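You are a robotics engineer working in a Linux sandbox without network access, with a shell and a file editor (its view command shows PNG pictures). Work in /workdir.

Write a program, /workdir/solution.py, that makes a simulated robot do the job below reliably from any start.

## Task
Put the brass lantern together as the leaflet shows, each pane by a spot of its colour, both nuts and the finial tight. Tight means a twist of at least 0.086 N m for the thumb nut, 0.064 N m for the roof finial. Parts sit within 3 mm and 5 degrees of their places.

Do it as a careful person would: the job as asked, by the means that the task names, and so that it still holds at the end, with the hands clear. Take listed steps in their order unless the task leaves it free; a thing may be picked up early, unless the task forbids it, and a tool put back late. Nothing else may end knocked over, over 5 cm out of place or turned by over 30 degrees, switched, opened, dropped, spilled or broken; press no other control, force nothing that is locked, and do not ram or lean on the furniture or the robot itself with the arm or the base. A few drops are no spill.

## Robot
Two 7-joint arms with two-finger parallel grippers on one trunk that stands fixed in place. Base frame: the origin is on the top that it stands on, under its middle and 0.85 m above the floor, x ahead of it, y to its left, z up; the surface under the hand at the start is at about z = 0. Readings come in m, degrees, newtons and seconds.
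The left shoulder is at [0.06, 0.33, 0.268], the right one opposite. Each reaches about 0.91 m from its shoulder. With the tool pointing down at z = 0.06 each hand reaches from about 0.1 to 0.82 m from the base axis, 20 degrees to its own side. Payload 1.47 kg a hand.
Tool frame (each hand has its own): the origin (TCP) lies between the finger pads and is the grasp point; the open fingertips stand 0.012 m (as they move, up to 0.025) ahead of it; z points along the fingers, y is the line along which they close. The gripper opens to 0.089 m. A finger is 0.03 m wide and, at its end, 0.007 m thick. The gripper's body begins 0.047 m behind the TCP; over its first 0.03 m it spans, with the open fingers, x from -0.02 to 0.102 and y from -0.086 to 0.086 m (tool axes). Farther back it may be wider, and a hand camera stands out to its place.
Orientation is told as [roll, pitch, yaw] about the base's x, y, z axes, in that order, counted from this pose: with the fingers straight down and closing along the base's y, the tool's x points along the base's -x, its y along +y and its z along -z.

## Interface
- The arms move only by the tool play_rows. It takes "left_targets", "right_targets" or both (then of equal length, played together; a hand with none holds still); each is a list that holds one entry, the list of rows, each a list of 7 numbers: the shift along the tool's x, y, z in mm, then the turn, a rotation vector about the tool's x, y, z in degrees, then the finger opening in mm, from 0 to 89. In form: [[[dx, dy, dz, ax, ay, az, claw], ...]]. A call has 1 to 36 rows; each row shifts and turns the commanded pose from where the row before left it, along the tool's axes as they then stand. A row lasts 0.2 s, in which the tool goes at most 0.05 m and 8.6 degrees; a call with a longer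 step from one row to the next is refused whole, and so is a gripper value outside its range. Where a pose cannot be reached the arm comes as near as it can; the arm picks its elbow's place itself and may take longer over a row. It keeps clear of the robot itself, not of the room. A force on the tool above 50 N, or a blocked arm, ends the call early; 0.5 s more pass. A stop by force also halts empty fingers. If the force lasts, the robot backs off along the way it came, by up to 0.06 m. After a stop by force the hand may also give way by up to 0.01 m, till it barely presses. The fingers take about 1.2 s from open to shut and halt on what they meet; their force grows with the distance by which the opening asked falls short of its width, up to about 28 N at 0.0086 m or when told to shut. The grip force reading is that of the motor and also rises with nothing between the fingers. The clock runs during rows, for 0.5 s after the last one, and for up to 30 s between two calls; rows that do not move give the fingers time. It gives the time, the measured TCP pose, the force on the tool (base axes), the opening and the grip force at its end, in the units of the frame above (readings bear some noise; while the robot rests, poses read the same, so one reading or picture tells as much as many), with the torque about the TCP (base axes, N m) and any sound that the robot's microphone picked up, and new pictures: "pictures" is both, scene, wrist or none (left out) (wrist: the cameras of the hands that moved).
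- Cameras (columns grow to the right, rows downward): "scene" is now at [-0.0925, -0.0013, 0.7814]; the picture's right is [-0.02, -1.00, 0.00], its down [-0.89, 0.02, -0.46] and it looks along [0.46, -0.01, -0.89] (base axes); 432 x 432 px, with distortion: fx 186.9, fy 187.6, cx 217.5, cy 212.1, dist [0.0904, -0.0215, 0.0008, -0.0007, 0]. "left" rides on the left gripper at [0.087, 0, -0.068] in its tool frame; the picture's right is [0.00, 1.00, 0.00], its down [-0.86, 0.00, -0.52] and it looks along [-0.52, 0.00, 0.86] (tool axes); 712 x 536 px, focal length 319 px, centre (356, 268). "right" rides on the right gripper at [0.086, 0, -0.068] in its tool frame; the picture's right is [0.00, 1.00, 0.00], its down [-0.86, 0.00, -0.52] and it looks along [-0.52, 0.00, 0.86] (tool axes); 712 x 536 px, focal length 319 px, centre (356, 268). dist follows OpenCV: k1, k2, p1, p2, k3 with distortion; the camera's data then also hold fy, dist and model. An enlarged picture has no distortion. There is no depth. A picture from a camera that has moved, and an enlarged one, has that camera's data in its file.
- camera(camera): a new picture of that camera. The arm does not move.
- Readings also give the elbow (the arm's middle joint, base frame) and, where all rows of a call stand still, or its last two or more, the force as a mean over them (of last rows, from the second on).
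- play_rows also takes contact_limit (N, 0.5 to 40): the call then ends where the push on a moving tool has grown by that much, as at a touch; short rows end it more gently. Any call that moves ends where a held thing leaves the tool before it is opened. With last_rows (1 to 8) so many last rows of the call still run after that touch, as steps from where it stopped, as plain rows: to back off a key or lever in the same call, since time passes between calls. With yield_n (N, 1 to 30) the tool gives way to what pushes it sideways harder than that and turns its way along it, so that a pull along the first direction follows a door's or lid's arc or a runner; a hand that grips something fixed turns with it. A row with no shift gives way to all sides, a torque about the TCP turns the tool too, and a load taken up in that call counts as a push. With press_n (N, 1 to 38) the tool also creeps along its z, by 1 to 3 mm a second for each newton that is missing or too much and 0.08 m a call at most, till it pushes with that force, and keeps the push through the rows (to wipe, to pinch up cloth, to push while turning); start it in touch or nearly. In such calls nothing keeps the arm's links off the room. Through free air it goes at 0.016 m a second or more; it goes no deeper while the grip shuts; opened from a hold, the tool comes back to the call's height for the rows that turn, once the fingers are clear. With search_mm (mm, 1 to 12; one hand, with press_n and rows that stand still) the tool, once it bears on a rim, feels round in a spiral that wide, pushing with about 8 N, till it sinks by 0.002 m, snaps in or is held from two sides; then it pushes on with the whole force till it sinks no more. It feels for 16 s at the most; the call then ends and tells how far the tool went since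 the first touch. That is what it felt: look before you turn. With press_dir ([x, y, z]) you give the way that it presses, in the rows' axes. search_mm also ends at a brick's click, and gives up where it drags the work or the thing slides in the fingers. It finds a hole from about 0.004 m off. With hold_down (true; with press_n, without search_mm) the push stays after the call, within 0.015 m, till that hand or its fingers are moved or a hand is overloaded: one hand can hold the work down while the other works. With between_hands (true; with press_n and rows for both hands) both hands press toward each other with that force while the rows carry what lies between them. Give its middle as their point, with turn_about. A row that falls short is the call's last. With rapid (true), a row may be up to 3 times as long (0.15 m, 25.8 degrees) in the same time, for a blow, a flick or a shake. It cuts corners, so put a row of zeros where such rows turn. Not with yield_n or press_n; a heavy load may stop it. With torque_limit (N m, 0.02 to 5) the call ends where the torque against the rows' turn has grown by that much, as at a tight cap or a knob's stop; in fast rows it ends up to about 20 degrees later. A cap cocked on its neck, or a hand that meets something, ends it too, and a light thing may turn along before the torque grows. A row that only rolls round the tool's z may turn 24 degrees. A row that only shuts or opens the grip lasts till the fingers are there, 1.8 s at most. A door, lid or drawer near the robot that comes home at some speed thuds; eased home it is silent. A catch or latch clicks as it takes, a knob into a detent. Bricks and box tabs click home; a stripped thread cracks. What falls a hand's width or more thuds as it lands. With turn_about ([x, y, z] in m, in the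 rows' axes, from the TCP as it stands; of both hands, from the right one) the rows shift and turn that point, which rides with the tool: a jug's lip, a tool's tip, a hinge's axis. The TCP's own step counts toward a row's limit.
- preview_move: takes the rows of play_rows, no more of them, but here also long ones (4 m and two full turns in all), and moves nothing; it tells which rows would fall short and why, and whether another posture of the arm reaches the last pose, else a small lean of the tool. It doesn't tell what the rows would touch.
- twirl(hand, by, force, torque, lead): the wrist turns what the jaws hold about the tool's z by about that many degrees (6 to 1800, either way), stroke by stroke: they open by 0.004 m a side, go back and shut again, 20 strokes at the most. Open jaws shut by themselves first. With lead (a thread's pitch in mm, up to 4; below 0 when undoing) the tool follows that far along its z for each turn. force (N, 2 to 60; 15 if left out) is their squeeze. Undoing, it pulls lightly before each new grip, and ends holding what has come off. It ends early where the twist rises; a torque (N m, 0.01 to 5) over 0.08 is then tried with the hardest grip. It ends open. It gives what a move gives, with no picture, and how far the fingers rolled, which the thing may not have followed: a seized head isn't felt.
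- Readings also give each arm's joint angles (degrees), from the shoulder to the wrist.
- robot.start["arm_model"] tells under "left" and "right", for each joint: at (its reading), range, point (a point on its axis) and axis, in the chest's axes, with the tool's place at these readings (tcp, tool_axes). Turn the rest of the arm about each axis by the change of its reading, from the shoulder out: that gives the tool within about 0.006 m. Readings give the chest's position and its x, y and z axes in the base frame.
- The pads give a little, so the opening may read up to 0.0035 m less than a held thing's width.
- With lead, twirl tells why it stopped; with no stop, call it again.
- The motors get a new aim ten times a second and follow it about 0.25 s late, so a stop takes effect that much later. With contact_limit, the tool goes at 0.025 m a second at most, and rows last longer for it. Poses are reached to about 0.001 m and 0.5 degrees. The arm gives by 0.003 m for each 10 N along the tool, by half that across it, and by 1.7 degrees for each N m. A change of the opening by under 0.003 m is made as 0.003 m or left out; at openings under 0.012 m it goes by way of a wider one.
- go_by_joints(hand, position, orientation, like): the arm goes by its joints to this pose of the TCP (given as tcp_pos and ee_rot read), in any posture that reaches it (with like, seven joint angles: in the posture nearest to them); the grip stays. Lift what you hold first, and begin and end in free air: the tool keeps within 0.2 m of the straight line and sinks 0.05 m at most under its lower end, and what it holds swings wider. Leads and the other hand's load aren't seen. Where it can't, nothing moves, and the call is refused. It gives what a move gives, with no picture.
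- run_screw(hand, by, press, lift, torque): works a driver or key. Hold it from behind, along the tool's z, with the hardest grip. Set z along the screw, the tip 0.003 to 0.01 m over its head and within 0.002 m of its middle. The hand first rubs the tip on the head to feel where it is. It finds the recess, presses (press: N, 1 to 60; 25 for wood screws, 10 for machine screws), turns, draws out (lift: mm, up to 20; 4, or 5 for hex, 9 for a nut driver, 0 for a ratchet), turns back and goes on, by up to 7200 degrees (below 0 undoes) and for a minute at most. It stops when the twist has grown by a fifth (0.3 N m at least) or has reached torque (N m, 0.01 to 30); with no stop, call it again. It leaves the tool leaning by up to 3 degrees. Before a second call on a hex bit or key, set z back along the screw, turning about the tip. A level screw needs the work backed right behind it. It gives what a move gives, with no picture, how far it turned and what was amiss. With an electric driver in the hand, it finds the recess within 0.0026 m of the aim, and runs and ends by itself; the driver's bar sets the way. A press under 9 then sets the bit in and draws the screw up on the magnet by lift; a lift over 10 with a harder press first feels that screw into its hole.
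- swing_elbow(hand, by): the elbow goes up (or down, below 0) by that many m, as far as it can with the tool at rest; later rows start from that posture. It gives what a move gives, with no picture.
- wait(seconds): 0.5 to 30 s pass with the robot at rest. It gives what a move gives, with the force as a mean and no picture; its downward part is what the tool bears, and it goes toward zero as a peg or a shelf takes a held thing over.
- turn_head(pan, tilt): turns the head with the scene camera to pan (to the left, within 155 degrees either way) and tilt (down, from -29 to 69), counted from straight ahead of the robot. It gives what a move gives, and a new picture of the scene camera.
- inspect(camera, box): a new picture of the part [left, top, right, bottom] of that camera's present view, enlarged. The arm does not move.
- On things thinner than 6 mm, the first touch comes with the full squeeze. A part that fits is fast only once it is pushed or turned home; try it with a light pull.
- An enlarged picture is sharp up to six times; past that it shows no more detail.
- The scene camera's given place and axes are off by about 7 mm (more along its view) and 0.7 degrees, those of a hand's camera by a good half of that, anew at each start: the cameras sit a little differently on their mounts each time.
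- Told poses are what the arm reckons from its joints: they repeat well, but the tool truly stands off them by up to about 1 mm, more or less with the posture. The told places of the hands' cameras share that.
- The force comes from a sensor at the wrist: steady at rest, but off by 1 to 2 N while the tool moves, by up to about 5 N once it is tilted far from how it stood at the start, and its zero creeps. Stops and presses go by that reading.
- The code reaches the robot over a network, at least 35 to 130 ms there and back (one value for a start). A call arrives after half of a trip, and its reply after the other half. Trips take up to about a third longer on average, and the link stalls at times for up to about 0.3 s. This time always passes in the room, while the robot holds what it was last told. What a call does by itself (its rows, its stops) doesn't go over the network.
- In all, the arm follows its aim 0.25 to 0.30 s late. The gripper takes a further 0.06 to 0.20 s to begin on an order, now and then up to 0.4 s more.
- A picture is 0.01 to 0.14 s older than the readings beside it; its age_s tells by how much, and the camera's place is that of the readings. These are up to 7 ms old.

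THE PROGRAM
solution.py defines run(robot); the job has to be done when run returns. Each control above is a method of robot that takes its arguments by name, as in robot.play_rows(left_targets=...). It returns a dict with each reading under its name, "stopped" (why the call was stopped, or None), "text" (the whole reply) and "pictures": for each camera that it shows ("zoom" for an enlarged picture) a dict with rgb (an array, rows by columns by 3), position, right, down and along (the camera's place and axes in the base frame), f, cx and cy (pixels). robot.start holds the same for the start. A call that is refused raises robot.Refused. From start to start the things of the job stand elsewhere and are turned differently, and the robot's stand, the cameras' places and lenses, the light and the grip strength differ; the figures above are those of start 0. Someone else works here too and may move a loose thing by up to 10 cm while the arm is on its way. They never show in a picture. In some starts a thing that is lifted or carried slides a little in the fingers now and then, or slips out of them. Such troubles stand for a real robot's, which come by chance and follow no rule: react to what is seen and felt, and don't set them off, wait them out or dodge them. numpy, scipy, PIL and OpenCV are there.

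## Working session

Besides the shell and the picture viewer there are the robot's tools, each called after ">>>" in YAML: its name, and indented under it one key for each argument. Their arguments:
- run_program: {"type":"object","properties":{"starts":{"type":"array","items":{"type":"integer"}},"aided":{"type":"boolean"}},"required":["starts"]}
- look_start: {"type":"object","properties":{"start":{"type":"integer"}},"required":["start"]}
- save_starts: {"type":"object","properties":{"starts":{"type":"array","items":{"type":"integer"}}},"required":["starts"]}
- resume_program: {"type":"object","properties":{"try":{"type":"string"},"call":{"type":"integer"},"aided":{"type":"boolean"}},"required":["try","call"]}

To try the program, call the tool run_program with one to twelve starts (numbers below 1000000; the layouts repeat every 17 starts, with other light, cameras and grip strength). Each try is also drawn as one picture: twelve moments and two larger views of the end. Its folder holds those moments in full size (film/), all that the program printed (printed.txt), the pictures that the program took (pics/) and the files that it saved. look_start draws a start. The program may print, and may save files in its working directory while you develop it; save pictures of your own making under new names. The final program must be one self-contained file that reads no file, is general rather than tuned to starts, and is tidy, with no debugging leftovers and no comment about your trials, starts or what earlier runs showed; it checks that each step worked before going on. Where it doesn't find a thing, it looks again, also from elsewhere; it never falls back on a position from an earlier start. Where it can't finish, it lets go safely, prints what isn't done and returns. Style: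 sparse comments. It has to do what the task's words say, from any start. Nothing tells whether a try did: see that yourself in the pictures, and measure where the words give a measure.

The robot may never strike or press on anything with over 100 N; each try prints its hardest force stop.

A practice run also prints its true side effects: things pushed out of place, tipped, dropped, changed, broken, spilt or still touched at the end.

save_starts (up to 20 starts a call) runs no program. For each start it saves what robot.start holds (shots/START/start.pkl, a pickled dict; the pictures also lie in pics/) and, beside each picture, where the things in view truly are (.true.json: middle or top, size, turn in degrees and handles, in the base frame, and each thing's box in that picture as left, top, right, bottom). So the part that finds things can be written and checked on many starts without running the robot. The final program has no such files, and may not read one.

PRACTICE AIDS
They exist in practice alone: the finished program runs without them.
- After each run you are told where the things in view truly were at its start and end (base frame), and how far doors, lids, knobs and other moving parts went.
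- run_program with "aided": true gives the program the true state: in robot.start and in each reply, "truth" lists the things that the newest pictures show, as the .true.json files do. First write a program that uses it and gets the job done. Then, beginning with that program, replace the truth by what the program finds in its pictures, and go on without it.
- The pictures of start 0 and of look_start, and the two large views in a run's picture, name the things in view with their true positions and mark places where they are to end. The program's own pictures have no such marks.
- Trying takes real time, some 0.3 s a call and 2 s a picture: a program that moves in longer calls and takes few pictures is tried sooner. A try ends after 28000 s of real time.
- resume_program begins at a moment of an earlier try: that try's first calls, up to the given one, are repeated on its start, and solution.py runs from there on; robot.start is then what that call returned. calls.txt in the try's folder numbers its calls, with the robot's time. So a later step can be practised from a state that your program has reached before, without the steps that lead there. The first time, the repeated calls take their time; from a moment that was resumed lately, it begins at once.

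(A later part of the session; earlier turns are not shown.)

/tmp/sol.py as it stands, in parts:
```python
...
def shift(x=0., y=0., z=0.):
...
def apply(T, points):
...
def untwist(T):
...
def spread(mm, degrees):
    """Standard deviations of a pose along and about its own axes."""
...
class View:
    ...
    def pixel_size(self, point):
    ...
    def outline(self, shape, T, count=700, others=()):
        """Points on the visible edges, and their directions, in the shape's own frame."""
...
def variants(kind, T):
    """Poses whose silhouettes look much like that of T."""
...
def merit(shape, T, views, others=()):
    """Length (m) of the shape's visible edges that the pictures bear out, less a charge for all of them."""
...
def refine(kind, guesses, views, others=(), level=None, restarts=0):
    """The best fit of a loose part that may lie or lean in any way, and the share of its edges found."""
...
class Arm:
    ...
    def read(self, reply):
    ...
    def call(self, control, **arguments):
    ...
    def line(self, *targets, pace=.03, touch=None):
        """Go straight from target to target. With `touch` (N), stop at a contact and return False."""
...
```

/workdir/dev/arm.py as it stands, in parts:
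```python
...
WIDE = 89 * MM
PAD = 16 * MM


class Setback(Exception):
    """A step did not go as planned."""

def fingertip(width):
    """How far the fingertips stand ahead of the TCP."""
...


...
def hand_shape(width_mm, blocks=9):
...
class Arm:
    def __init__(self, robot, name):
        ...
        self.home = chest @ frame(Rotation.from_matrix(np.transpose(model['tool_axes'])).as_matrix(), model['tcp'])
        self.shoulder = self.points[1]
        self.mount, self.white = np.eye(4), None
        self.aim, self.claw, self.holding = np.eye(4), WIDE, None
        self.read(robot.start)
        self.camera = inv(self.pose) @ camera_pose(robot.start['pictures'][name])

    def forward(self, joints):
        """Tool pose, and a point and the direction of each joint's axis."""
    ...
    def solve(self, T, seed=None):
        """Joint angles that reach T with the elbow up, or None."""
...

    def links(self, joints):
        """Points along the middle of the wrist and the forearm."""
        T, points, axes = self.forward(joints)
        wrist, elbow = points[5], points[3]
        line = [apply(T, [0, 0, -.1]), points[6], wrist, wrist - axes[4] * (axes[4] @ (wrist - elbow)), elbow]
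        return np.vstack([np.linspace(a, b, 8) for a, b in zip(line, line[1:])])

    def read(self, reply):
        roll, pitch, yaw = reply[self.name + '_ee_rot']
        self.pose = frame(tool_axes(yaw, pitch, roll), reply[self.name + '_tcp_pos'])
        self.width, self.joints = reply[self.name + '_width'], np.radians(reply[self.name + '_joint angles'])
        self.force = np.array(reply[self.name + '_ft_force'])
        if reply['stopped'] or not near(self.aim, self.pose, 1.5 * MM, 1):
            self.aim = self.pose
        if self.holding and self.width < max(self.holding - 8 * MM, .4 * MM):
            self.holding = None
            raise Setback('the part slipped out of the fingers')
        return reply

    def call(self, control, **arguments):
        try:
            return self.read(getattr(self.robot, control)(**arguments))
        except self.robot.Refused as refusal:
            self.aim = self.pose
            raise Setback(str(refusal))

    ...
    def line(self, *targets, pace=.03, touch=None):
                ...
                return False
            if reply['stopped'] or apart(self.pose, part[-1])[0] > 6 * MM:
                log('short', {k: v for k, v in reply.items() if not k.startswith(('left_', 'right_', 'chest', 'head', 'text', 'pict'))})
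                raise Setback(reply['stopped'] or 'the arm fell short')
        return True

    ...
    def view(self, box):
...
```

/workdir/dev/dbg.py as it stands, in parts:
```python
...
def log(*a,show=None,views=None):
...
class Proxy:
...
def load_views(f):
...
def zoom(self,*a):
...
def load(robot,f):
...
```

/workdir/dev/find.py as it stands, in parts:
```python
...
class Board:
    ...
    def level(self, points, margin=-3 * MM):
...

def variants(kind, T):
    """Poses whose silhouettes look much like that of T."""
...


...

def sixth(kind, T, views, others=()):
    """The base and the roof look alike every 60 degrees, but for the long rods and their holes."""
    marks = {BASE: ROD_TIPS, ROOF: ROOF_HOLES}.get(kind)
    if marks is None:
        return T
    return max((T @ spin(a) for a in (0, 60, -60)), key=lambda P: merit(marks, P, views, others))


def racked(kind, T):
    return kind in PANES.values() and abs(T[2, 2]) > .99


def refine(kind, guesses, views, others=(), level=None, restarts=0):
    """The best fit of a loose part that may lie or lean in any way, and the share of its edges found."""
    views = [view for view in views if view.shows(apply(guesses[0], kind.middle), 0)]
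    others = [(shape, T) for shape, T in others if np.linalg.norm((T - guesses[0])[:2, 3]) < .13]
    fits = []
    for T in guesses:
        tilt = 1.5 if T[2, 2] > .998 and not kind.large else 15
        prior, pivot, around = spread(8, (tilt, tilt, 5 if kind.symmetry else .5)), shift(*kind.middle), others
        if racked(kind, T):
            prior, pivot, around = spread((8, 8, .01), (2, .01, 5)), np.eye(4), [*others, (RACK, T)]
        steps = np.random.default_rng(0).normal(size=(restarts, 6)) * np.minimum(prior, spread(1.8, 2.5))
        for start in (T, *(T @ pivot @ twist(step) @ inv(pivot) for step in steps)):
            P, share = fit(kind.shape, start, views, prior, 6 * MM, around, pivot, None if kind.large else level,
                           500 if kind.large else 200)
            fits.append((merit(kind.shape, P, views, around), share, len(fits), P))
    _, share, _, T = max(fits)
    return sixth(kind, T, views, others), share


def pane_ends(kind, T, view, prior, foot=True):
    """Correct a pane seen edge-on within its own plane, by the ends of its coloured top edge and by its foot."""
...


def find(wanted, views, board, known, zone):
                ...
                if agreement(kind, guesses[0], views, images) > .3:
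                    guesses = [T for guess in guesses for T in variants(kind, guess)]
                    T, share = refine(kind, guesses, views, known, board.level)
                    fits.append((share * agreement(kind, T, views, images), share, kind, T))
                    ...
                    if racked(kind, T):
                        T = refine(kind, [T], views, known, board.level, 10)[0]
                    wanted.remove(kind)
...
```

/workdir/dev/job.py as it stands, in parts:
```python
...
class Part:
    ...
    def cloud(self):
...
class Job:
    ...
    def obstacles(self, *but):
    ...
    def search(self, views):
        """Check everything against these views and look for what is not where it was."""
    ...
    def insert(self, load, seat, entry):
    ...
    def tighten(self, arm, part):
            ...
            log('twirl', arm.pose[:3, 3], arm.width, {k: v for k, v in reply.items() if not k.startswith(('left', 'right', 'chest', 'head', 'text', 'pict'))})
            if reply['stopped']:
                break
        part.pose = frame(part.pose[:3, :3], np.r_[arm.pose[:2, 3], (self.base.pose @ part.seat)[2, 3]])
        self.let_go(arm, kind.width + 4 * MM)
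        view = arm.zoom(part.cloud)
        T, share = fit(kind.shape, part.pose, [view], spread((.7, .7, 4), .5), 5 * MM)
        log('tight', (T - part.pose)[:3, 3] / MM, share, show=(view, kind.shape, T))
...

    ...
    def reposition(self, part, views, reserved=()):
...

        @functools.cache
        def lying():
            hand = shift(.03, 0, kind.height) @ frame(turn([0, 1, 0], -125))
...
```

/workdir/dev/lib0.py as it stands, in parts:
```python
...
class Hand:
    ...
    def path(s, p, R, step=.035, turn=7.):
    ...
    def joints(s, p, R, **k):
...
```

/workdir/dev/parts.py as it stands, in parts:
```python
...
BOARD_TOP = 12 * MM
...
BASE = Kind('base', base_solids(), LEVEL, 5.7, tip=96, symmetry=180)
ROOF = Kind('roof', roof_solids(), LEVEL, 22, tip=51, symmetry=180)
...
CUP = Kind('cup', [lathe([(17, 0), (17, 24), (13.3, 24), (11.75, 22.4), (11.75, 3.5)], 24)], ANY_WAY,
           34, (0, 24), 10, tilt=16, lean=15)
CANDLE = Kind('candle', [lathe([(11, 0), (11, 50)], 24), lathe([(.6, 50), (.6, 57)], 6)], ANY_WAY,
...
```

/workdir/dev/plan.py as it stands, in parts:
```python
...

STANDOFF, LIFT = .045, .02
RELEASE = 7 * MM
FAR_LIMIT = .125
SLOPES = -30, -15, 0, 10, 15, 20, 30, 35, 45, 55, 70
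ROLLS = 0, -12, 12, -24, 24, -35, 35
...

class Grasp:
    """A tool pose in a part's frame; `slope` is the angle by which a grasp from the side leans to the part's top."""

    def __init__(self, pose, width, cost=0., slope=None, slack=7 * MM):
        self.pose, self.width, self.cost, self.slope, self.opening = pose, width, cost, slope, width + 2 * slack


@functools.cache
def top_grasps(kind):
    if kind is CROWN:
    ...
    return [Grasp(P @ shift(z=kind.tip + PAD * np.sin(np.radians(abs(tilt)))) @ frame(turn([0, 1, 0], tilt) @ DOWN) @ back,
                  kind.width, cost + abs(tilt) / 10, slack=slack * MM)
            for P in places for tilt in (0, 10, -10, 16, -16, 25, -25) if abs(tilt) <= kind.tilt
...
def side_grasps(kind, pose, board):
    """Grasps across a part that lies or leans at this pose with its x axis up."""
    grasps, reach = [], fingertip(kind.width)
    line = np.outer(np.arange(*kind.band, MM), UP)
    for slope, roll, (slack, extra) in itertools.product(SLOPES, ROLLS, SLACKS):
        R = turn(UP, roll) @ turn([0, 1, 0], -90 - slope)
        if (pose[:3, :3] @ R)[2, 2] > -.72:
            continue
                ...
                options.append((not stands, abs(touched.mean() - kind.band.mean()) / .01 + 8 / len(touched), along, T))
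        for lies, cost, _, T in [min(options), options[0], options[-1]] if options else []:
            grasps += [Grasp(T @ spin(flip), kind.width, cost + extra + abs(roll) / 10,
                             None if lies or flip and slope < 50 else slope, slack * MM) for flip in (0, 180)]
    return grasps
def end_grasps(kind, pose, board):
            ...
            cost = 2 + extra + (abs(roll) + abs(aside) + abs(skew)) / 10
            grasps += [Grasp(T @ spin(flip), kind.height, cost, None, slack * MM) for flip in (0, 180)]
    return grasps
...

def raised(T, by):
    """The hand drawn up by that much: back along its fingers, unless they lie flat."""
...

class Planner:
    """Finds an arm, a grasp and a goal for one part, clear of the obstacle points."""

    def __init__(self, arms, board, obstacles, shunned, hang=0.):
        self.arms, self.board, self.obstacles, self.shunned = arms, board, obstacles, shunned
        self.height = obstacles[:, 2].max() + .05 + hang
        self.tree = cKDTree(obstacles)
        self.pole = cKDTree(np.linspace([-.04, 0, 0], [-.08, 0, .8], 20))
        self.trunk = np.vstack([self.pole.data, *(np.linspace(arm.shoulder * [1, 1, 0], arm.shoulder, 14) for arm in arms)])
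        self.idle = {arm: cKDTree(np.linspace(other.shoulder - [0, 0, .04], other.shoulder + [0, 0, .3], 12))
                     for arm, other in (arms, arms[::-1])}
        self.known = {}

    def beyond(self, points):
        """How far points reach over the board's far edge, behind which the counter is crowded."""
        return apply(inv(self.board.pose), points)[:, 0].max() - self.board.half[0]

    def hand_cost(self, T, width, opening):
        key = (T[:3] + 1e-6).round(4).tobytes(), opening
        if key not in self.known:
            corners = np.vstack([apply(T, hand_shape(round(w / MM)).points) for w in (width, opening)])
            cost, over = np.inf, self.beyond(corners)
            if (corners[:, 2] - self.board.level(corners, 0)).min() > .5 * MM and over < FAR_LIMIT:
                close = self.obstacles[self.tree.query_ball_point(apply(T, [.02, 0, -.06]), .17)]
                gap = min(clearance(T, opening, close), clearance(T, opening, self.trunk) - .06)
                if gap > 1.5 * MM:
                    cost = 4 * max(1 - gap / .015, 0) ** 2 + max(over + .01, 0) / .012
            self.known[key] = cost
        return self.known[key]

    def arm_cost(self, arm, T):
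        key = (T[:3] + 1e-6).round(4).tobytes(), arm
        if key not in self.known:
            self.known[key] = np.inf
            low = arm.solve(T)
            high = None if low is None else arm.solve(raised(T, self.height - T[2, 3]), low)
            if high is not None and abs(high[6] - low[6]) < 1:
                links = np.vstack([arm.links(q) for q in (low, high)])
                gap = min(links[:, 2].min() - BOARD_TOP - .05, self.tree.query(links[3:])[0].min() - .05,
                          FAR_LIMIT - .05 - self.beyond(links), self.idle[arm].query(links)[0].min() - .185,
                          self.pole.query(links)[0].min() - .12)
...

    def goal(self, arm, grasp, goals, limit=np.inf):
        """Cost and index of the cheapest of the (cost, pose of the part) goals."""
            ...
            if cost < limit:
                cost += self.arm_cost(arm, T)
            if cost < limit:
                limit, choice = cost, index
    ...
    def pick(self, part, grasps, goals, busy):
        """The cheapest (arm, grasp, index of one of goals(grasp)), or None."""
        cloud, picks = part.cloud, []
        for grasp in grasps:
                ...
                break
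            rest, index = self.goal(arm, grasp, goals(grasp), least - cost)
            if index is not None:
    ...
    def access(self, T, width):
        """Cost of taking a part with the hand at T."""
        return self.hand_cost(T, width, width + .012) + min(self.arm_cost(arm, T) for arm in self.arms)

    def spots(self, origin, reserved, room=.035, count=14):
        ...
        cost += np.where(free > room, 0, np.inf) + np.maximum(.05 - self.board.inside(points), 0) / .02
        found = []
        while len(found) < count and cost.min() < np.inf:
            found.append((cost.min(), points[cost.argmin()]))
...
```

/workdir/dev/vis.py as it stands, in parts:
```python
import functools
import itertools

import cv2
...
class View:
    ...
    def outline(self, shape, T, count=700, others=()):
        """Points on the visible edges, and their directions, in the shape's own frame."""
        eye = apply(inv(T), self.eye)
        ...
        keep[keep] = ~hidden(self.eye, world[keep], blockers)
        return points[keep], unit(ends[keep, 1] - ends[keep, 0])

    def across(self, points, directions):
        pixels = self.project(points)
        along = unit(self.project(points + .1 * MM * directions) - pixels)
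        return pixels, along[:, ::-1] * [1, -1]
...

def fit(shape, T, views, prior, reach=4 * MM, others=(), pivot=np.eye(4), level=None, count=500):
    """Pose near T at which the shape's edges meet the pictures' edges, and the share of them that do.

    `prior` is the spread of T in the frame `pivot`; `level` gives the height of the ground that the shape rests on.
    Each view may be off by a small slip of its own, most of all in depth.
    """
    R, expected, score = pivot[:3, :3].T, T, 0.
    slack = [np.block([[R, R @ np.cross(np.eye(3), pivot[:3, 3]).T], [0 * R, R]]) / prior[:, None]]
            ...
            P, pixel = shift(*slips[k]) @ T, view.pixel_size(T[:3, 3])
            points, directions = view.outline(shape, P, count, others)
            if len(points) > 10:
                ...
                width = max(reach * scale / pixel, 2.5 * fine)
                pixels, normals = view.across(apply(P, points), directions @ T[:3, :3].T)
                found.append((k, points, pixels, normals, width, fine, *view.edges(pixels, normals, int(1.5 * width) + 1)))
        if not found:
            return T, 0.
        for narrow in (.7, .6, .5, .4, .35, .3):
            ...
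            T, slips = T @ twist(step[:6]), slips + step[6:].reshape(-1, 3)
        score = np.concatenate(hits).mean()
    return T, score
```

```bash
cd /workdir; cat > solution.py <<'E'
import sys; sys.path.insert(0,'/workdir/dev')
from dbg import *
from job import *
def run(robot):
    now=robot.start
    job=load(Proxy(robot),'/workdir/runs/027_start13/state0427.pkl'); arm=job.arms[1]; arm.read(dict(now,stopped='x')); arm.claw=0
    roof=[p for p in job.parts if p.kind is ROOF][0]; held=inv(arm.pose)@roof.pose
    def show(tag):
        nonlocal held
        r=arm.call('wait',seconds=.5)
        T=arm.pose@held; view=arm.zoom(apply(T,ROOF.shape.cloud),4*MM); T,share=fit(ROOF.shape,T,[view],spread(3,3),4*MM)
        log(tag,arm.pose[2,3],arm.width,r['right_gripper_force'],arm.force,untwist(inv(held)@inv(arm.pose)@T)/spread(1,1),share); held=inv(arm.pose)@T
    show('start')
    for k in range(10):
        arm.line(shift(z=.018)@arm.aim,pace=.006); show('up')
        if arm.width<.01: return
    for k in range(4):
        arm.line(shift(z=-.15)@arm.aim); show('down')
        if arm.width<.01: return
        arm.line(shift(z=.15)@arm.aim); show('fast')
        if arm.width<.01: return
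E
```

```text
(no output)
```

>>> resume_program:
  try: "027_start13"
  call: 437

```text
start 13: the program crashed; ended at 865 s after 12 calls; force stops 0; side effects: none; picture: runs/029_start13/film.png
truly, at the start (base frame, m): lantern base middle [0.229, -0.11, 0.075], turned -2.0 degrees; candle cup middle [0.407, -0.124, 0.024], turned -78.0 degrees; short candle middle [0.306, 0.321, 0.011], turned -180.0 degrees; lantern column middle [0.207, 0.245, 0.05], turned -90.0 degrees; lantern column middle [0.207, 0.2, 0.05], turned -90.0 degrees; lantern column middle [0.207, 0.155, 0.05], turned -90.0 degrees; lantern column middle [0.257, 0.245, 0.05], turned -90.0 degrees; lantern column middle [0.257, 0.2, 0.05], turned -90.0 degrees; lantern column middle [0.257, 0.155, 0.05], turned -90.0 degrees; slotted crown middle [0.332, 0.09, 0.024], turned -90.0 degrees; red pane middle [0.198, -0.295, 0.059], turned -90.0 degrees; green pane middle [0.238, -0.22, 0.059], turned -90.0 degrees; blue pane middle [0.278, -0.295, 0.059], turned -90.0 degrees; red pane middle [0.278, -0.22, 0.059], turned -90.0 degrees; green pane middle [0.238, -0.295, 0.059], turned -90.0 degrees; blue pane middle [0.198, -0.22, 0.059], turned -90.0 degrees
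truly, at the end (base frame, m): lantern base middle [0.292, -0.089, 0.075], turned -2.0 degrees; candle cup middle [0.292, -0.09, 0.04], turned -73.0 degrees; short candle middle [0.292, -0.09, 0.057], turned 14.0 degrees; lantern column middle [0.225, -0.087, 0.066], turned -9.0 degrees; lantern column middle [0.358, -0.091, 0.066], turned 156.0 degrees; lantern column middle [0.323, -0.147, 0.066], turned -83.0 degrees; lantern column middle [0.257, -0.146, 0.066], turned -88.0 degrees; lantern column middle [0.26, -0.031, 0.066], turned -62.0 degrees; slotted crown middle [0.291, -0.09, 0.107], turned 178.0 degrees; red pane middle [0.29, -0.147, 0.075], turned -2.0 degrees; green pane middle [0.243, -0.059, 0.075], turned -121.0 degrees; blue pane middle [0.342, -0.062, 0.075], turned -62.0 degrees; green pane middle [0.34, -0.121, 0.075], turned 58.0 degrees; blue pane middle [0.241, -0.116, 0.075], turned -61.0 degrees; lantern roof middle [0.391, -0.444, 0.045], turned -81.0 degrees; thumb nut middle [0.401, -0.183, 0.022], turned -126.0 degrees
429/855 start 0.0865 0.0218 28.3 [0.4000 0.5000 0.1000] [0.2 0.7 1.7 -0.1 0.3 0.2] 0.7406 
432/858 up 0.1037 0.0218 28 [0.4 0.3 -1.3] [-0.0 0.2 -0.1 0.1 -0.0 -0.0] 0.7299 
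435/861 up 0.1216 0.0218 27.6 [0.5 0.5 -1.3] [0.3 0.2 0.2 -0.0 -0.0 -0.0] 0.7273 
438/864 up 0.1394 0.0218 28.1 [0.3 0.4 -1.3] [-0.1 -0.2 -0.2 0.0 0.0 0.0] 0.718 
439/865   stop play_rows stopped in row 3 (right hand): the held thing left the tool; the commanded pose is now the measured one 
439/865 short {'stopped': 'stopped in row 3 (right hand): the held thing left the tool; the commanded pose is now the measured one', 't': 865.1, "right joints allow a turn about the tool's z of": [40.0, -360.0], 'stopped in row 3 (right hand)': 'the held thing left the tool; the commanded pose is now the measured one'} 
Traceback (most recent call last):
  File "solution.py", line 15, in run
    arm.line(shift(z=.018)@arm.aim,pace=.006); show('up')
    ~~~~~~~~^^^^^^^^^^^^^^^^^^^^^^^^^^^^^^^^^
  File "/workdir/dev/arm.py", line 129, in line
    raise Setback(reply['stopped'] or 'the arm fell short')
arm.Setback: stopped in row 3 (right hand): the held thing left the tool; the commanded pose is now the measured one
```

```bash
cd /workdir; python - <<'E'
import re,glob,numpy as np
for f in sorted(glob.glob('runs/027_*/printed.txt')):
    prev=''; out=[]; n=0; seen=set()
    for l in open(f):
        if ' grip ' in l: n+=1; fresh=True
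        m=re.search(r'(\d+)/\d+ hold ([a-z ]+) \[([^\]]*)\] ([\d.]+)',l)
        if m:
            v=np.array(m[3].split(),float)
            if fresh and (np.abs(v[:3]).max()>2.2 or np.abs(v[3:]).max()>2 or float(m[4])<.4): out.append('%s %s %s %s'%(m[1],m[2],v,m[4]))
            fresh=False
    print(f[5:16],n,out)
E
grep -h "lowered" runs/027_*/printed.txt | awk '{gsub(/[\[\]]/,""); if ($6<-3) c++} END {print c, NR}'; grep -h -A1 -B2 "lowered False \[[-0-9.]* [-0-9.]* -\([3-9]\|[0-9][0-9]\)" runs/027_start{1,7,9,11,13}/printed.txt | grep "hold\|lowered" | cut -c1-110
```

```text
027_start1/ 5 []
027_start11 25 ['94 base [ 1.6 -0.1 -0.3  0.1 -0.4  2.1] 0.1757', '465 red pane [-1.2 -0.1  0.7  0.7  1.3 -0.2] 0.3768']
027_start13 24 ['355 green pane [-0.1  0.5  3.7  0.2 -1.6  0.4] 0.5207', '421 red pane [ 0.1  0.7  0.6 -0.  -2.5 -0.6] 0.5605']
027_start3/ 12 []
027_start4/ 3 []
027_start5/ 11 ['139 column [ 3.1 -0.5 -1.2 -0.5 -0.4  0.1] 0.7957', '160 column [-0.8  0.6  0.4 -0.1 -0.8  0.1] 0.2112']
027_start7/ 28 ['272 column [ 3.1  0.6 -1.2  0.1 -0.9 -0.1] 0.6839', '701 finial [ 1.9  0.5  2.7 -0.2 -1.3 -0.2] 0.6344']
027_start9/ 21 ['113 cup [-2.1  0.1 -1.  -0.3  3.1 -0.1] 0.7058', '549 nut [-2.5 -0.5 -1.6  0.4 -0.6  0.9] 0.7079']
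48 167
64/140 hold cup [0.9 0.1 -0.5 -0.1 -0.2 0.1] 0.6704 0.0328 [0.5000 0.3000 0.4000] #5
68/144 lowered False [0.3 -0.2 -3.6 -0.2 0.1 -0.0] 
74/154 hold cup [0.5 -0.0 -0.6 -0.1 0.5 0.0] 0.6743 0.0316 [0.4000 0.1000 0.2000] #7
179/381 hold column [0.6 -1.0 -0.7 0.4 -0.0 -0.2] 0.7938 0.0145 [0.0000 0.2000 -0.1000] #19
183/391 lowered False [-1.9 0.2 -5.5 0.2 -0.1 0.0] 
189/399 hold column [1.2 -1.0 -0.9 0.3 -0.4 -0.0] 0.7762 0.0136 [-0.1000 0.5000 -0.4000] #21
193/408 lowered False [-6.2 0.3 -21.9 0.2 0.1 0.1] 
199/415 hold column [1.4 -1.0 -0.8 0.2 -0.4 0.1] 0.7782 0.0136 [0.1000 0.7000 -0.1000] #23
203/420 lowered False [-23.3 0.6 -81.7 0.2 -0.0 0.1] 
209/426 hold column [1.1 -0.9 -0.9 0.1 -0.2 0.2] 0.7661 0.0136 [0.0000 0.6000 -0.3000] #25
213/434 lowered False [-6.5 -0.6 -23.6 0.1 0.1 0.2] 
219/442 hold column [1.0 -1.2 -1.3 0.2 -0.2 0.2] 0.7811 0.0136 [0.3000 0.3000 -0.6000] #27
223/447 lowered False [-23.1 0.4 -81.8 -0.1 0.0 -0.2] 
229/453 hold column [1.0 -1.3 -1.2 0.2 0.3 0.3] 0.7779 0.0136 [0.0000 0.8000 -0.2000] #29
546/1091 lowered False [0.3 0.5 -4.0 -0.0 0.2 0.0] 
94/204 hold base [1.6 -0.1 -0.3 0.1 -0.4 2.1] 0.1757 0.0059 [0.7 0.4 -8.3] #5
96/207 lowered False [0.5 -0.6 -4.4 -0.1 0.1 0.3] 
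675/1504 lowered False [0.2 0.3 -5.2 -0.0 0.1 0.1] 
181/373 hold column [-0.9 0.3 -1.2 -0.1 0.3 0.1] 0.6138 0.0137 [0.0000 0.5000 -0.2000] #21
185/382 lowered False [0.2 -0.0 -8.4 0.1 0.2 -0.1] 
191/390 hold column [-1.1 0.2 -1.6 -0.0 0.6 0.1] 0.6338 0.0137 [-0.1000 0.5000 -0.3000] #23
195/398 lowered False [-0.3 0.1 -26.6 0.1 -0.0 0.1] 
201/405 hold column [-1.2 0.5 -1.7 0.0 0.6 0.0] 0.6233 0.0137 [0.0000 0.4000 0.3000] #25
```

```bash
cd /workdir; grep -h "^1[3-6][0-9]/" runs/027_start5/printed.txt | cut -c1-150; grep -h "^94/\|^465/\|^99/\|^128/\|search" runs/027_start11/printed.txt | cut -c1-220 | head; python dev/mont.py 3 430 runs/027_start5/o017.jpg runs/027_start5/o018.jpg runs/027_start11/o005.jpg runs/027_start11/o006.jpg runs/027_start3/o009.jpg runs/027_start3/o010.jpg runs/027_start9/o015.jpg runs/027_start9/o016.jpg runs/027_start7/o019.jpg
```

```text
130/270 sight column [0.2556 0.3454 0.0496] d [0.0002 -0.0003 0.0002] tilt 0.2017 0.7319 0.7312 #13
133/276 grip column 0.0148 [-0.6 -0.5 0.4 -0.1 0.2 -0.2] 
139/285 hold column [3.1 -0.5 -1.2 -0.5 -0.4 0.1] 0.7957 0.0148 [-0.7000 0.7000 -0.1000] #14
141/286 lantern base [0.2907 0.0152 0.0121] d [0.1 0.7 0.3 -0.0 0.0 -0.2] 0.7015 #15
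143/294 lowered False [0.2 -0.6 0.1 0.1 -0.0 0.1] 
151/315 sight column [0.2061 0.2554 0.0496] d [0.0004 -0.0003 -0.0002] tilt 0.1396 0.8442 0.8462 #16
154/320 grip column 0.0148 [0.2 -0.4 0.9 0.1 0.2 0.1] 
160/328 hold column [-0.8 0.6 0.4 -0.1 -0.8 0.1] 0.2112 0.0136 [0.0000 0.7000 0.5000] #17
162/329 lantern base [0.2913 0.0153 0.0124] d [0.2 -0.6 0.3 -0.1 -0.0 0.3] 0.5722 #18
164/338 lowered False [-5.4 -0.2 -11.9 -0.1 -0.1 -0.2] 
165/340   stop play_rows stopped in row 8 (left hand): the held thing left the tool; the commanded pose is now the measured one 
42/70 search [('finial', ([0.125, -0.234, 0.014], 89, -47)) ('nut', ([0.357, -0.18, 0.023], 88, 169)) ('nut', ([0.445, -0.113, 0.008], 86, -129))] 
83/182 search [] 
94/204 hold base [1.6 -0.1 -0.3 0.1 -0.4 2.1] 0.1757 0.0059 [0.7 0.4 -8.3] #5
99/209 lantern base [0.2958 0.0111 0.0118] d [0.7 -4.0 -0.2 -0.0 -0.0 -1.8] 0.2137 #6
112/238 search [] 
128/270 lantern base [0.2955 0.0110 0.0126] d [0.6 -3.8 0.6 -0.0 0.1 -3.6] 0.2607 #9
152/318 search [] 
465/919 marks 2 [-0.4654 0.3726] 
465/919 hold red pane [-1.2 -0.1 0.7 0.7 1.3 -0.2] 0.3768 0.0047 [0.0000 -0.3000 -0.5000] #54
587/1316 search [] 
```

View /workdir/pics/a.png

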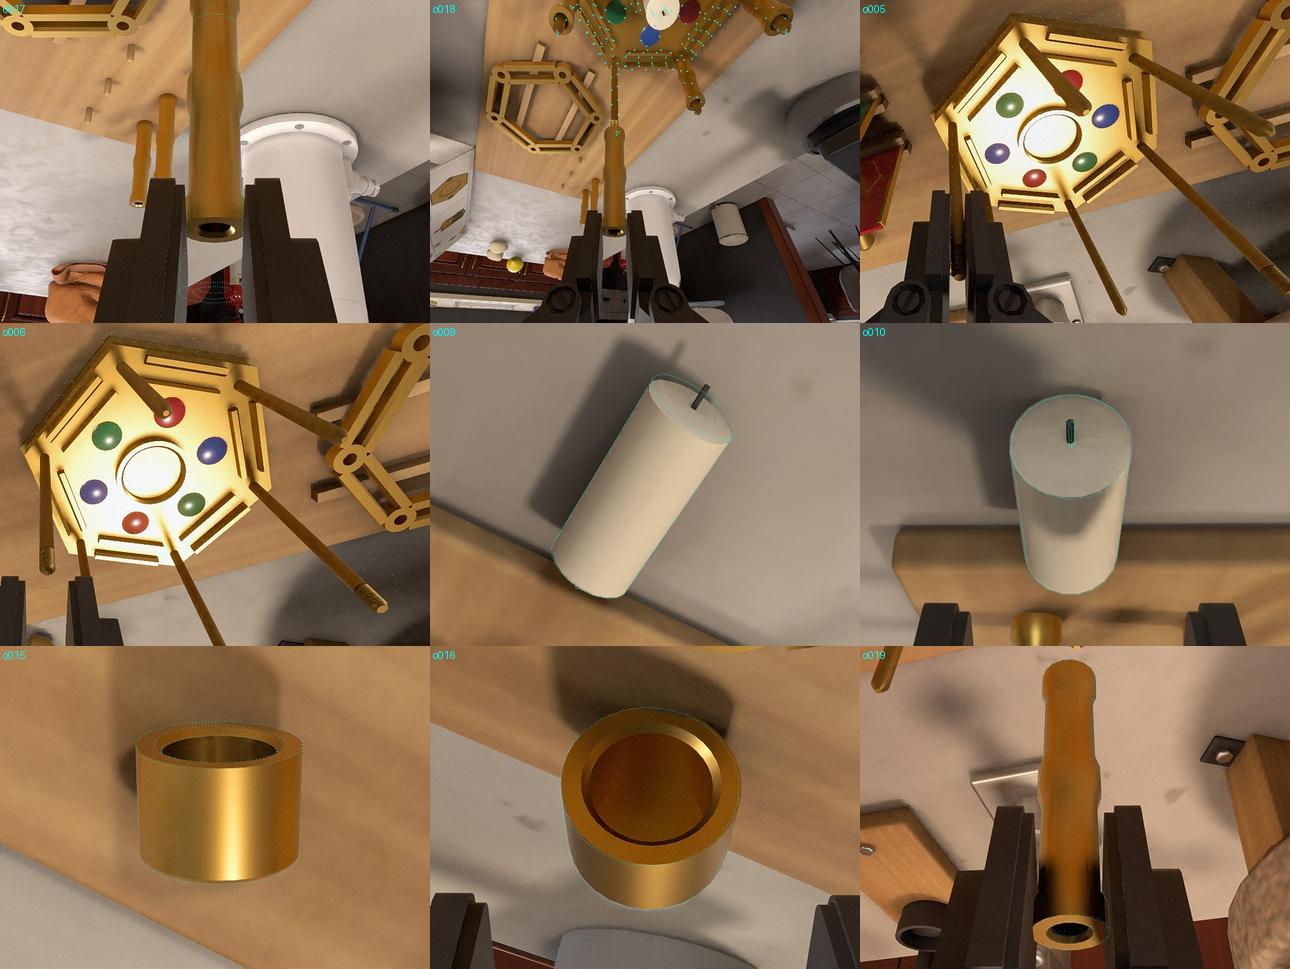

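```bash
cd /workdir/dev; cat > t_flip.py <<'E'
from dbg import *
from job import *
class Fake: Refused=Exception; start=None
import glob
for run,ns,kind in (('027_start9',(14,15,16),CUP),('027_start3',(8,9,10),CANDLE)):
    job=load(Fake(),sorted(glob.glob(f'../runs/{run}/state*.pkl'))[0])
    views=[load_views(f'../runs/{run}/o{n:03d}.pkl')[0] for n in ns]
    for n,vs in ((ns[1],views[:2]),(ns[2],views)):
        D=pickle.load(open(f'../runs/{run}/o{n:03d}.pkl','rb'))
        T0=[p for k,p,s in D['before'] if k==kind.name][0]
        for G in variants(kind,T0):
            T,share=refine(kind,[G],vs,[],job.board.level,5)
            print(n,T[:3,2],apply(T,kind.middle),round(share,2),[round(merit(kind.shape,T,[v])*1e3,1) for v in vs],[len(v.outline(kind.shape,T,4000)[0]) for v in vs],[round(v.pixel_size(T[:3,3])*1e3,3) for v in vs])
E
python t_flip.py
```

```text
15 [ 0.8623  0.5037 -0.0518] [0.2129 0.1296 0.0289] 0.67 [np.float64(41.0), np.float64(32.7)] [616, 981] [np.float64(0.125), np.float64(0.129)]
15 [-0.8609 -0.4998  0.095 ] [0.2128 0.1296 0.0284] 0.54 [np.float64(-20.4), np.float64(21.7)] [950, 628] [np.float64(0.129), np.float64(0.123)]
16 [ 0.8637  0.5014 -0.0504] [0.213  0.1293 0.0281] 0.71 [np.float64(19.5), np.float64(-33.3), np.float64(-33.4)] [613, 979, 1477] [np.float64(0.126), np.float64(0.129), np.float64(0.129)]
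16 [-0.8643 -0.5002  0.0522] [0.213  0.1294 0.0282] 0.62 [np.float64(-4.7), np.float64(-13.6), np.float64(-18.6)] [937, 635, 716] [np.float64(0.129), np.float64(0.123), np.float64(0.114)]
9 [0.003  0.9999 0.0139] [0.2178 0.4707 0.0113] 0.56 [np.float64(42.1), np.float64(25.5)] [788, 703] [np.float64(0.134), np.float64(0.155)]
9 [ 0.0006 -1.      0.0033] [0.2179 0.4644 0.0111] 0.61 [np.float64(26.6), np.float64(44.3)] [708, 598] [np.float64(0.124), np.float64(0.136)]
10 [ 0.0034 -0.9999 -0.0126] [0.2177 0.4637 0.0111] 0.66 [np.float64(8.9), np.float64(-15.3), np.float64(17.7)] [704, 595, 565] [np.float64(0.124), np.float64(0.136), np.float64(0.11)]
10 [-0.0009  0.9999  0.01  ] [0.2177 0.4705 0.0113] 0.64 [np.float64(8.9), np.float64(6.1), np.float64(1.4)] [787, 701, 638] [np.float64(0.134), np.float64(0.155), np.float64(0.145)]
```

```bash
cd /workdir/dev; cp -r . /tmp/dev_bak5 2>/dev/null
python - <<'E'
def sub(f,a,b):
    s=open(f).read(); assert s.count(a)==1,(f,a[:60],s.count(a)); open(f,'w').write(s.replace(a,b))
def between(f,a,z,b):
    s=open(f).read(); i=s.index(a); j=s.index(z,i) if z else len(s); open(f,'w').write(s[:i]+b+s[j:])
open('ed.py','w').write('''def sub(f,a,b):
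    s=open(f).read(); assert s.count(a)==1,(f,a[:60],s.count(a)); open(f,'w').write(s.replace(a,b))
def between(f,a,z,b):
    s=open(f).read(); assert s.count(a)==1,(f,a[:60],s.count(a)); i=s.index(a); j=s.index(z,i) if z else len(s); open(f,'w').write(s[:i]+b+s[j:])
''')
# ---- vis
sub('vis.py','import functools\n','import collections\nimport functools\n')
sub('vis.py','"""Points on the visible edges, and their directions, in the shape\'s own frame."""','"""Points on the visible edges, and the strokes that they stand for, in the shape\'s own frame."""')
sub('vis.py','return points[keep], unit(ends[keep, 1] - ends[keep, 0])','return points[keep], unit(ends[keep, 1] - ends[keep, 0]) * step * self.pixel_size(T[:3, 3])')
sub('vis.py','''    def across(self, points, directions):
        pixels = self.project(points)
        along = unit(self.project(points + .1 * MM * directions) - pixels)''','''    def across(self, points, strokes):
        pixels = self.project(points)
        along = unit(self.project(points + strokes) - pixels)''')
between('vis.py','def fit(shape','    `prior` is','''Fit = collections.namedtuple('Fit', 'pose share merit')


def fit(shape, T, views, prior, reach=4 * MM, others=(), pivot=np.eye(4), level=None, count=500):
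    """Pose near T at which the shape's edges meet the pictures' edges, the share of them that do, and a merit.

    The merit is the length of the edges that are borne out, less a charge for all of them.
''')
sub('vis.py',"R, expected, score = pivot[:3, :3].T, T, 0.","R, expected = pivot[:3, :3].T, T")
sub('vis.py',"        found = []\n        for k, view in enumerate(views):","        found, lengths = [], []\n        for k, view in enumerate(views):")
sub('vis.py',"points, directions = view.outline(shape, P, count, others)","points, strokes = view.outline(shape, P, count, others)")
sub('vis.py',"""directions @ T[:3, :3].T)
                found.append((k, points, pixels, normals, width, fine, *view.edges(pixels, normals, int(1.5 * width) + 1)))
        if not found:
            return T, 0.""","""strokes @ T[:3, :3].T)
                edges = view.edges(pixels, normals, int(1.5 * width) + 1)
                found.append((k, points, pixels, normals, width, fine, *edges))
                lengths.append(np.linalg.norm(strokes, axis=1))
        if not found:
            return Fit(T, 0., -1.)""")
between('vis.py','        score = np.concatenate(hits).mean()',None,'''    hits = np.concatenate(hits)
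    return Fit(T, hits.mean(), (hits - .35) @ np.concatenate(lengths))


def best(fits):
    return max(fits, key=lambda f: f.merit)
''')
# ---- find
between('find.py','def variants(kind','def pane_ends','''def sixth(kind, T, views, others=()):
    """The base and the roof look alike every 60 degrees, but for the long rods and their holes."""
    marks = ROD_TIPS if kind is BASE else ROOF_HOLES
    return max((T @ spin(a) for a in (0, 60, -60)),
               key=lambda P: fit(marks, P, views, spread(.7, .3), 1.5 * MM, others).merit)


def racked(kind, T):
    return kind in PANES.values() and abs(T[2, 2]) > .99


def refine(kind, guesses, views, others=(), level=None, restarts=0):
    """The best fit of a loose part that may lie or lean in any way."""
    views = [view for view in views if view.shows(apply(guesses[0], kind.middle), 0)]
    others = [(shape, T) for shape, T in others if np.linalg.norm((T - guesses[0])[:2, 3]) < .13]

    def fits(T, restarts):
        tilt = 1.5 if abs(T[2, 2]) > .998 and not kind.large else 15
        prior, pivot, around = spread(8, (tilt, tilt, 5 if kind.symmetry else .5)), shift(*kind.middle), others
        if racked(kind, T):
            prior, pivot, around = spread((8, 8, .01), (2, .01, 5)), np.eye(4), [*others, (RACK, T)]
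        steps = np.random.default_rng(0).normal(size=(restarts, 6)) * np.minimum(prior, spread(1.8, 2.5))
        return [fit(kind.shape, start, views, prior, 6 * MM, around, pivot, None if kind.large else level,
                    500 if kind.large else 250) for start in (T, *(T @ pivot @ twist(s) @ inv(pivot) for s in steps))]

    found = best(f for T in guesses for f in fits(T, restarts))
    if kind in (CUP, CANDLE, NUT):
        found = best([found, *fits(found.pose @ shift(z=kind.band[1]) @ frame(DOWN), restarts // 2)])
    return found._replace(pose=sixth(kind, found.pose, views, others)) if kind is ROOF else found


''')
sub('find.py',"""                    guesses = [T for guess in guesses for T in variants(kind, guess)]
                    T, share = refine""","""                    T, share, _ = refine""")
sub('find.py',"board.level, 10)[0]","board.level, 10).pose")
# ---- arm
sub('arm.py','''def fingertip(''','''class OutOfReach(Setback):
    """The arm could not do what was asked of it."""


def fingertip(''')
sub('arm.py','''        self.shoulder = self.points[1]
''','''        self.shoulder = self.points[1]
        self.rest = frame(tool_axes(160 * self.side), self.shoulder + [-.12, .45 * self.side, .2])
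        _, points, axes = self.forward(self.solve(self.rest))
        idle = np.vstack([np.linspace(points[1] * [1, 1, 0], points[1], 12), np.linspace(points[1], points[2], 12),
                          points[1] + np.outer([-.055, .055], axes[1])])
        self.others = cKDTree(np.vstack([idle * [1, -1, 1], np.linspace([-.07, 0, 0], [-.11, 0, .8], 20)]))
''')
between('arm.py','    def links(self','    def read(','''    def links(self, joints):
        """Middles of the spheres that hold the wrist and the forearm."""
        T, points, axes = self.forward(joints)
        wrist, elbow = points[5], points[3]
        line = [apply(T, [0, 0, -.1]), points[6], wrist, wrist - axes[4] * (axes[4] @ (wrist - elbow)), elbow]
        return np.vstack([*(np.linspace(a, b, 8) for a, b in zip(line, line[1:])), wrist + np.outer([-.05, .05], axes[5])])

    def room(self, T, joints):
        """The gap left to the robot's own body and to the other arm at rest, and to the elbow's ends."""
        hand = apply(T, hand_shape(60).points)
        own = np.linalg.norm(np.c_[(hand - self.shoulder)[:, :2], np.maximum(.2 - hand[:, 2], 0)], axis=1)
        return min(self.others.query(self.links(joints))[0].min() - LINK - .11,
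                   min(own.min(), self.others.query(hand)[0].min()) - .1, (joints[3] - .7) / 10, (3.05 - joints[3]) / 8)

    def way_up(self, T, joints, height):
        """Pose and joints to which the hand can rise from T, straight up or else back along its fingers; or None."""
        for way in (UP, -T[:3, 2]):
            if way[2] > .72:
                P = shift(*way * max(height - T[2, 3], 0) / way[2]) @ T
                high = self.solve(P, joints)
                if high is not None and abs(high[6] - joints[6]) < 1 and self.room(P, high) > 0:
                    return P, high

''')
sub('arm.py','PAD = 16 * MM\n','PAD, LINK = 16 * MM, .05\n')
sub('arm.py',"            raise Setback(str(refusal))","            raise OutOfReach(str(refusal))")
between('arm.py',"            if reply['stopped'] or apart(","        return True","""            if reply['stopped']:
                raise Setback(reply['stopped'])
            if not near(self.pose, part[-1], 6 * MM):
                log('short', [v for k, v in reply.items() if 'out of reach' in k], np.degrees(self.joints), self.pose[:3, 3])
                raise OutOfReach('the arm fell short')
""")
# ---- plan
sub('plan.py',"STANDOFF, LIFT = .045, .02\n","STANDOFF, LIFT = .045, .02\nCLUTTER = .085\n")
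sub('plan.py',"SLOPES = -30, -15,","SLOPES = -50, -30, -15,")
between('plan.py','class Grasp:','@functools.cache\ndef top_grasps','''class Grasp:
    """A tool pose in a part's frame; one that can stand the part up leans to its top by `slope` degrees."""

    def __init__(self, pose, width, cost=0., slack=7, slope=None, roll=0):
        self.pose, self.width, self.cost, self.opening = pose, width, cost, width + 2 * slack * MM
        self.slope, self.roll = slope, roll


''')
sub('plan.py',"cost + abs(tilt) / 10, slack=slack * MM)","cost + abs(tilt) / 10, slack)")
sub('plan.py','''"""Grasps across a part that lies or leans at this pose with its x axis up."""''','''"""Grasps across a round part at this pose, which has its x axis as high as can be."""''')
sub('plan.py',"itertools.product(SLOPES, ROLLS, SLACKS):\n        R = turn(UP, roll) @ turn([0, 1, 0], -90 - slope)\n","itertools.product(SLOPES, rolls, SLACKS):\n        R = turn(UP, roll) @ turn([0, 1, 0], -90 - slope)\n")
sub('plan.py',"    line = np.outer(np.arange(*kind.band, MM), UP)\n","    line, rolls = np.outer(np.arange(*kind.band, MM), UP), ROLLS if abs(pose[2, 2]) < .98 else range(0, 360, 30)\n")
sub('plan.py',"""        for lies, cost, _, T in [min(options), options[0], options[-1]] if options else []:
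            grasps += [Grasp(T @ spin(flip), kind.width, cost + extra + abs(roll) / 10,
                             None if lies or flip and slope < 50 else slope, slack * MM) for flip in (0, 180)]""","""        extra += 6 * abs(pose[2, :3] @ R[:, 1])
        for lies, cost, _, T in [min(options), options[0], options[-1]] if options else []:
            grasps += [Grasp(T @ spin(flip), kind.width, cost + extra, slack,
                             None if lies or flip and slope < 50 else slope, roll) for flip in (0, 180)]""")
sub('plan.py',"kind.height, cost, None, slack * MM)","kind.height, cost, slack, None, roll)")
between('plan.py','def raised(T','    def goal(self','''class Planner:
    """Finds an arm, a grasp and a goal for one part, clear of the obstacle points."""

    def __init__(self, arms, board, obstacles, shunned, hang=0.):
        self.arms, self.board, self.obstacles, self.shunned = arms, board, obstacles, shunned
        self.height = obstacles[:, 2].max() + .055 + max(hang, .035)
        self.tree = cKDTree(obstacles)
        self.feet = np.vstack([np.linspace(arm.shoulder * [1, 1, 0], arm.shoulder, 14) for arm in arms])
        self.known = {}

    def beyond(self, points):
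        """How far points reach past the board's far edge and past its ends, where the counter is crowded."""
        x, y, _ = apply(inv(self.board.pose), points).T
        return x - self.board.half[0], np.abs(y) - self.board.half[1]

    def hand_cost(self, T, width, opening):
        key = (T[:3] + 1e-6).round(4).tobytes(), opening
        if key not in self.known:
            corners = np.vstack([apply(T, hand_shape(round(w / MM)).points) for w in (width, opening)])
            cost, (far, aside) = np.inf, self.beyond(corners)
            if (corners[:, 2] - self.board.level(corners, 0)).min() > .5 * MM and far.max() < FAR_LIMIT:
                close = self.obstacles[self.tree.query_ball_point(apply(T, [.02, 0, -.06]), .17)]
                gap = min(clearance(T, opening, close), clearance(T, opening, self.feet) - .06)
                if gap > 1.5 * MM:
                    cost = (4 * max(1 - gap / .015, 0) ** 2 + max(far.max() + .01, 0) / .012
                            + np.minimum(aside - .08, CLUTTER - corners[:, 2]).clip(0).max() / .01)
            self.known[key] = cost
        return self.known[key]

    def room(self, arm, T, joints):
        links = arm.links(joints)
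        far, aside = self.beyond(links)
        gaps = [links[:, 2] - np.interp(aside, [0, .05], [BOARD_TOP, CLUTTER]), self.tree.query(links[3:])[0],
                np.interp(links[:, 2], [.17, .27], [.055, FAR_LIMIT]) - far]
        return min(min(map(np.min, gaps)) - LINK, arm.room(T, joints))

    def reach(self, arm, T):
        """Cost of having this arm at T, and the step by which it rises from there."""
        key = (T[:3] + 1e-6).round(4).tobytes(), arm
        if key not in self.known:
            self.known[key], back = (np.inf, None), T @ shift(z=-STANDOFF)
            low = arm.solve(T)
            if low is not None and self.room(arm, T, low) > 0 and (middle := arm.solve(back, low)) is not None:
                postures = [(T, low), (back, middle)]
                postures += [arm.way_up(P, joints, self.height) for P, joints in postures]
                if all(postures) and (gap := min(self.room(arm, *posture) for posture in postures)) > 0:
                    cost = (3 * max(1 - gap / .03, 0) + ((np.linalg.norm((T[:3, 3] - arm.shoulder)[:2]) - .38) / .2) ** 2
                            + abs(low[4]) / 2 + 3 * max(abs(low[6]) - 2.5, 0)
                            + sum(4 for other, P in self.shunned if other is arm and near(P, T, .02, 20)))
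                    self.known[key] = cost, (postures[2][0] - T)[:3, 3]
        return self.known[key]

''')
sub('plan.py',"cost += self.arm_cost(arm, T)\n","cost += self.reach(arm, T)[0]\n")
between('plan.py',"        cloud, picks = part.cloud, []","            rest, index = self.goal","""        cloud, order = part.cloud[::4] + [0, 0, LIFT], itertools.count()
        picks = [(grasp.cost + self.hand_cost(part.pose @ grasp.pose, grasp.width, grasp.opening) + .5 * (arm is not busy),
                  next(order), arm, grasp, False) for grasp in grasps for arm in self.arms]
        heapq.heapify(picks)
        least, choice = np.inf, None
        while picks and picks[0][0] + 1.5 < least:
            cost, _, arm, grasp, reached = heapq.heappop(picks)
            if not reached:
                more, step = self.reach(arm, part.pose @ grasp.pose)
                if more < np.inf and min(self.tree.query(cloud + step * share, distance_upper_bound=.01)[0].min()
                                         for share in np.linspace(.07, 1, 12)) > 4 * MM:
                    heapq.heappush(picks, (cost + more, next(order), arm, grasp, True))
                continue
""")
sub('plan.py',"min(self.arm_cost(arm, T) for arm in self.arms)","min(self.reach(arm, T)[0] for arm in self.arms)")
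sub('vis.py','import functools\n','import functools\nimport heapq\n')
E
grep -n "raised\|resting_pose\|arm_cost\|variants\|T, share = \|)\[0\]" job.py | cut -c1-120
```

```text
76:            return raised(P, ceiling + margin - apply(P, body)[:, 2].min())
90:                if min(apply(arm.forward(q)[0], body)[:, 2].min() for q in way) > ceiling + .018:
95:                arm.jump(arm.forward(between)[0], between)
112:        self.travel(arm, resting_pose(arm))
157:        T, share = refine(kind, [pose], views, others, self.board.level)
159:        return share * match > .2 and apart(T @ shift(*kind.middle), pose @ shift(*kind.middle))[0] < 8 * MM
204:            points = apply(self.base.pose @ side(k) @ shift(SPOT_CIRCLE), circle(4, 16)[0])
225:        T, share = refine(part.kind, variants(part.kind, part.pose), [view, *views], others, self.board.level, 5)
239:        T, share = fit(anchor.kind.shape, anchor.pose, [view], spread((4, 4, 1), (.2, .2, 2)), 5 * MM,
255:        T, share = fit(kind.shape, T, [view], prior, 3 * MM, pivot=inv(load.held) @ shift(z=.015))
263:        T, share = fit(STUD, top, [view], spread((2, 2, .3), .01), 3 * MM, [(load.part.kind.shape, arm.pose @ load.h
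385:        T, share = fit(kind.shape, part.pose, [view], spread((.7, .7, 4), .5), 5 * MM)
407:        return [(T, entry) for T, entry in seats if all(apart(T, p.seat)[0] > .01 for p in self.seated(kind))]
424:            cost = planner.hand_cost(T, arm.width, arm.width) + planner.arm_cost(arm, T) + (arm is not self.busy)
487:            nearest = min(neighbours, key=lambda p: apart(p.pose, part.pose)[0])
488:            return self.reposition(nearest, self.examine(nearest), [circle(r, 0)[0] + part.pose[:3, 3] for r in (50,
500:            swept = np.vstack([circle(r, 0, 36)[0] + point for r in (30, 60, 81)
502:            gap, tree = fixed.query(apply(goal, BASE.shape.cloud)[:, :2])[0].min(), cKDTree(swept[:, :2])
503:            blockers = [p for p in self.movable() if tree.query(p.cloud[:, :2])[0].min() < .012]
505:            cost += 20 * (gap < .008) + 10 * (fixed.query(swept[:, :2])[0].min() < 2 * MM)
542:                part = self.unfinished()[0]
```

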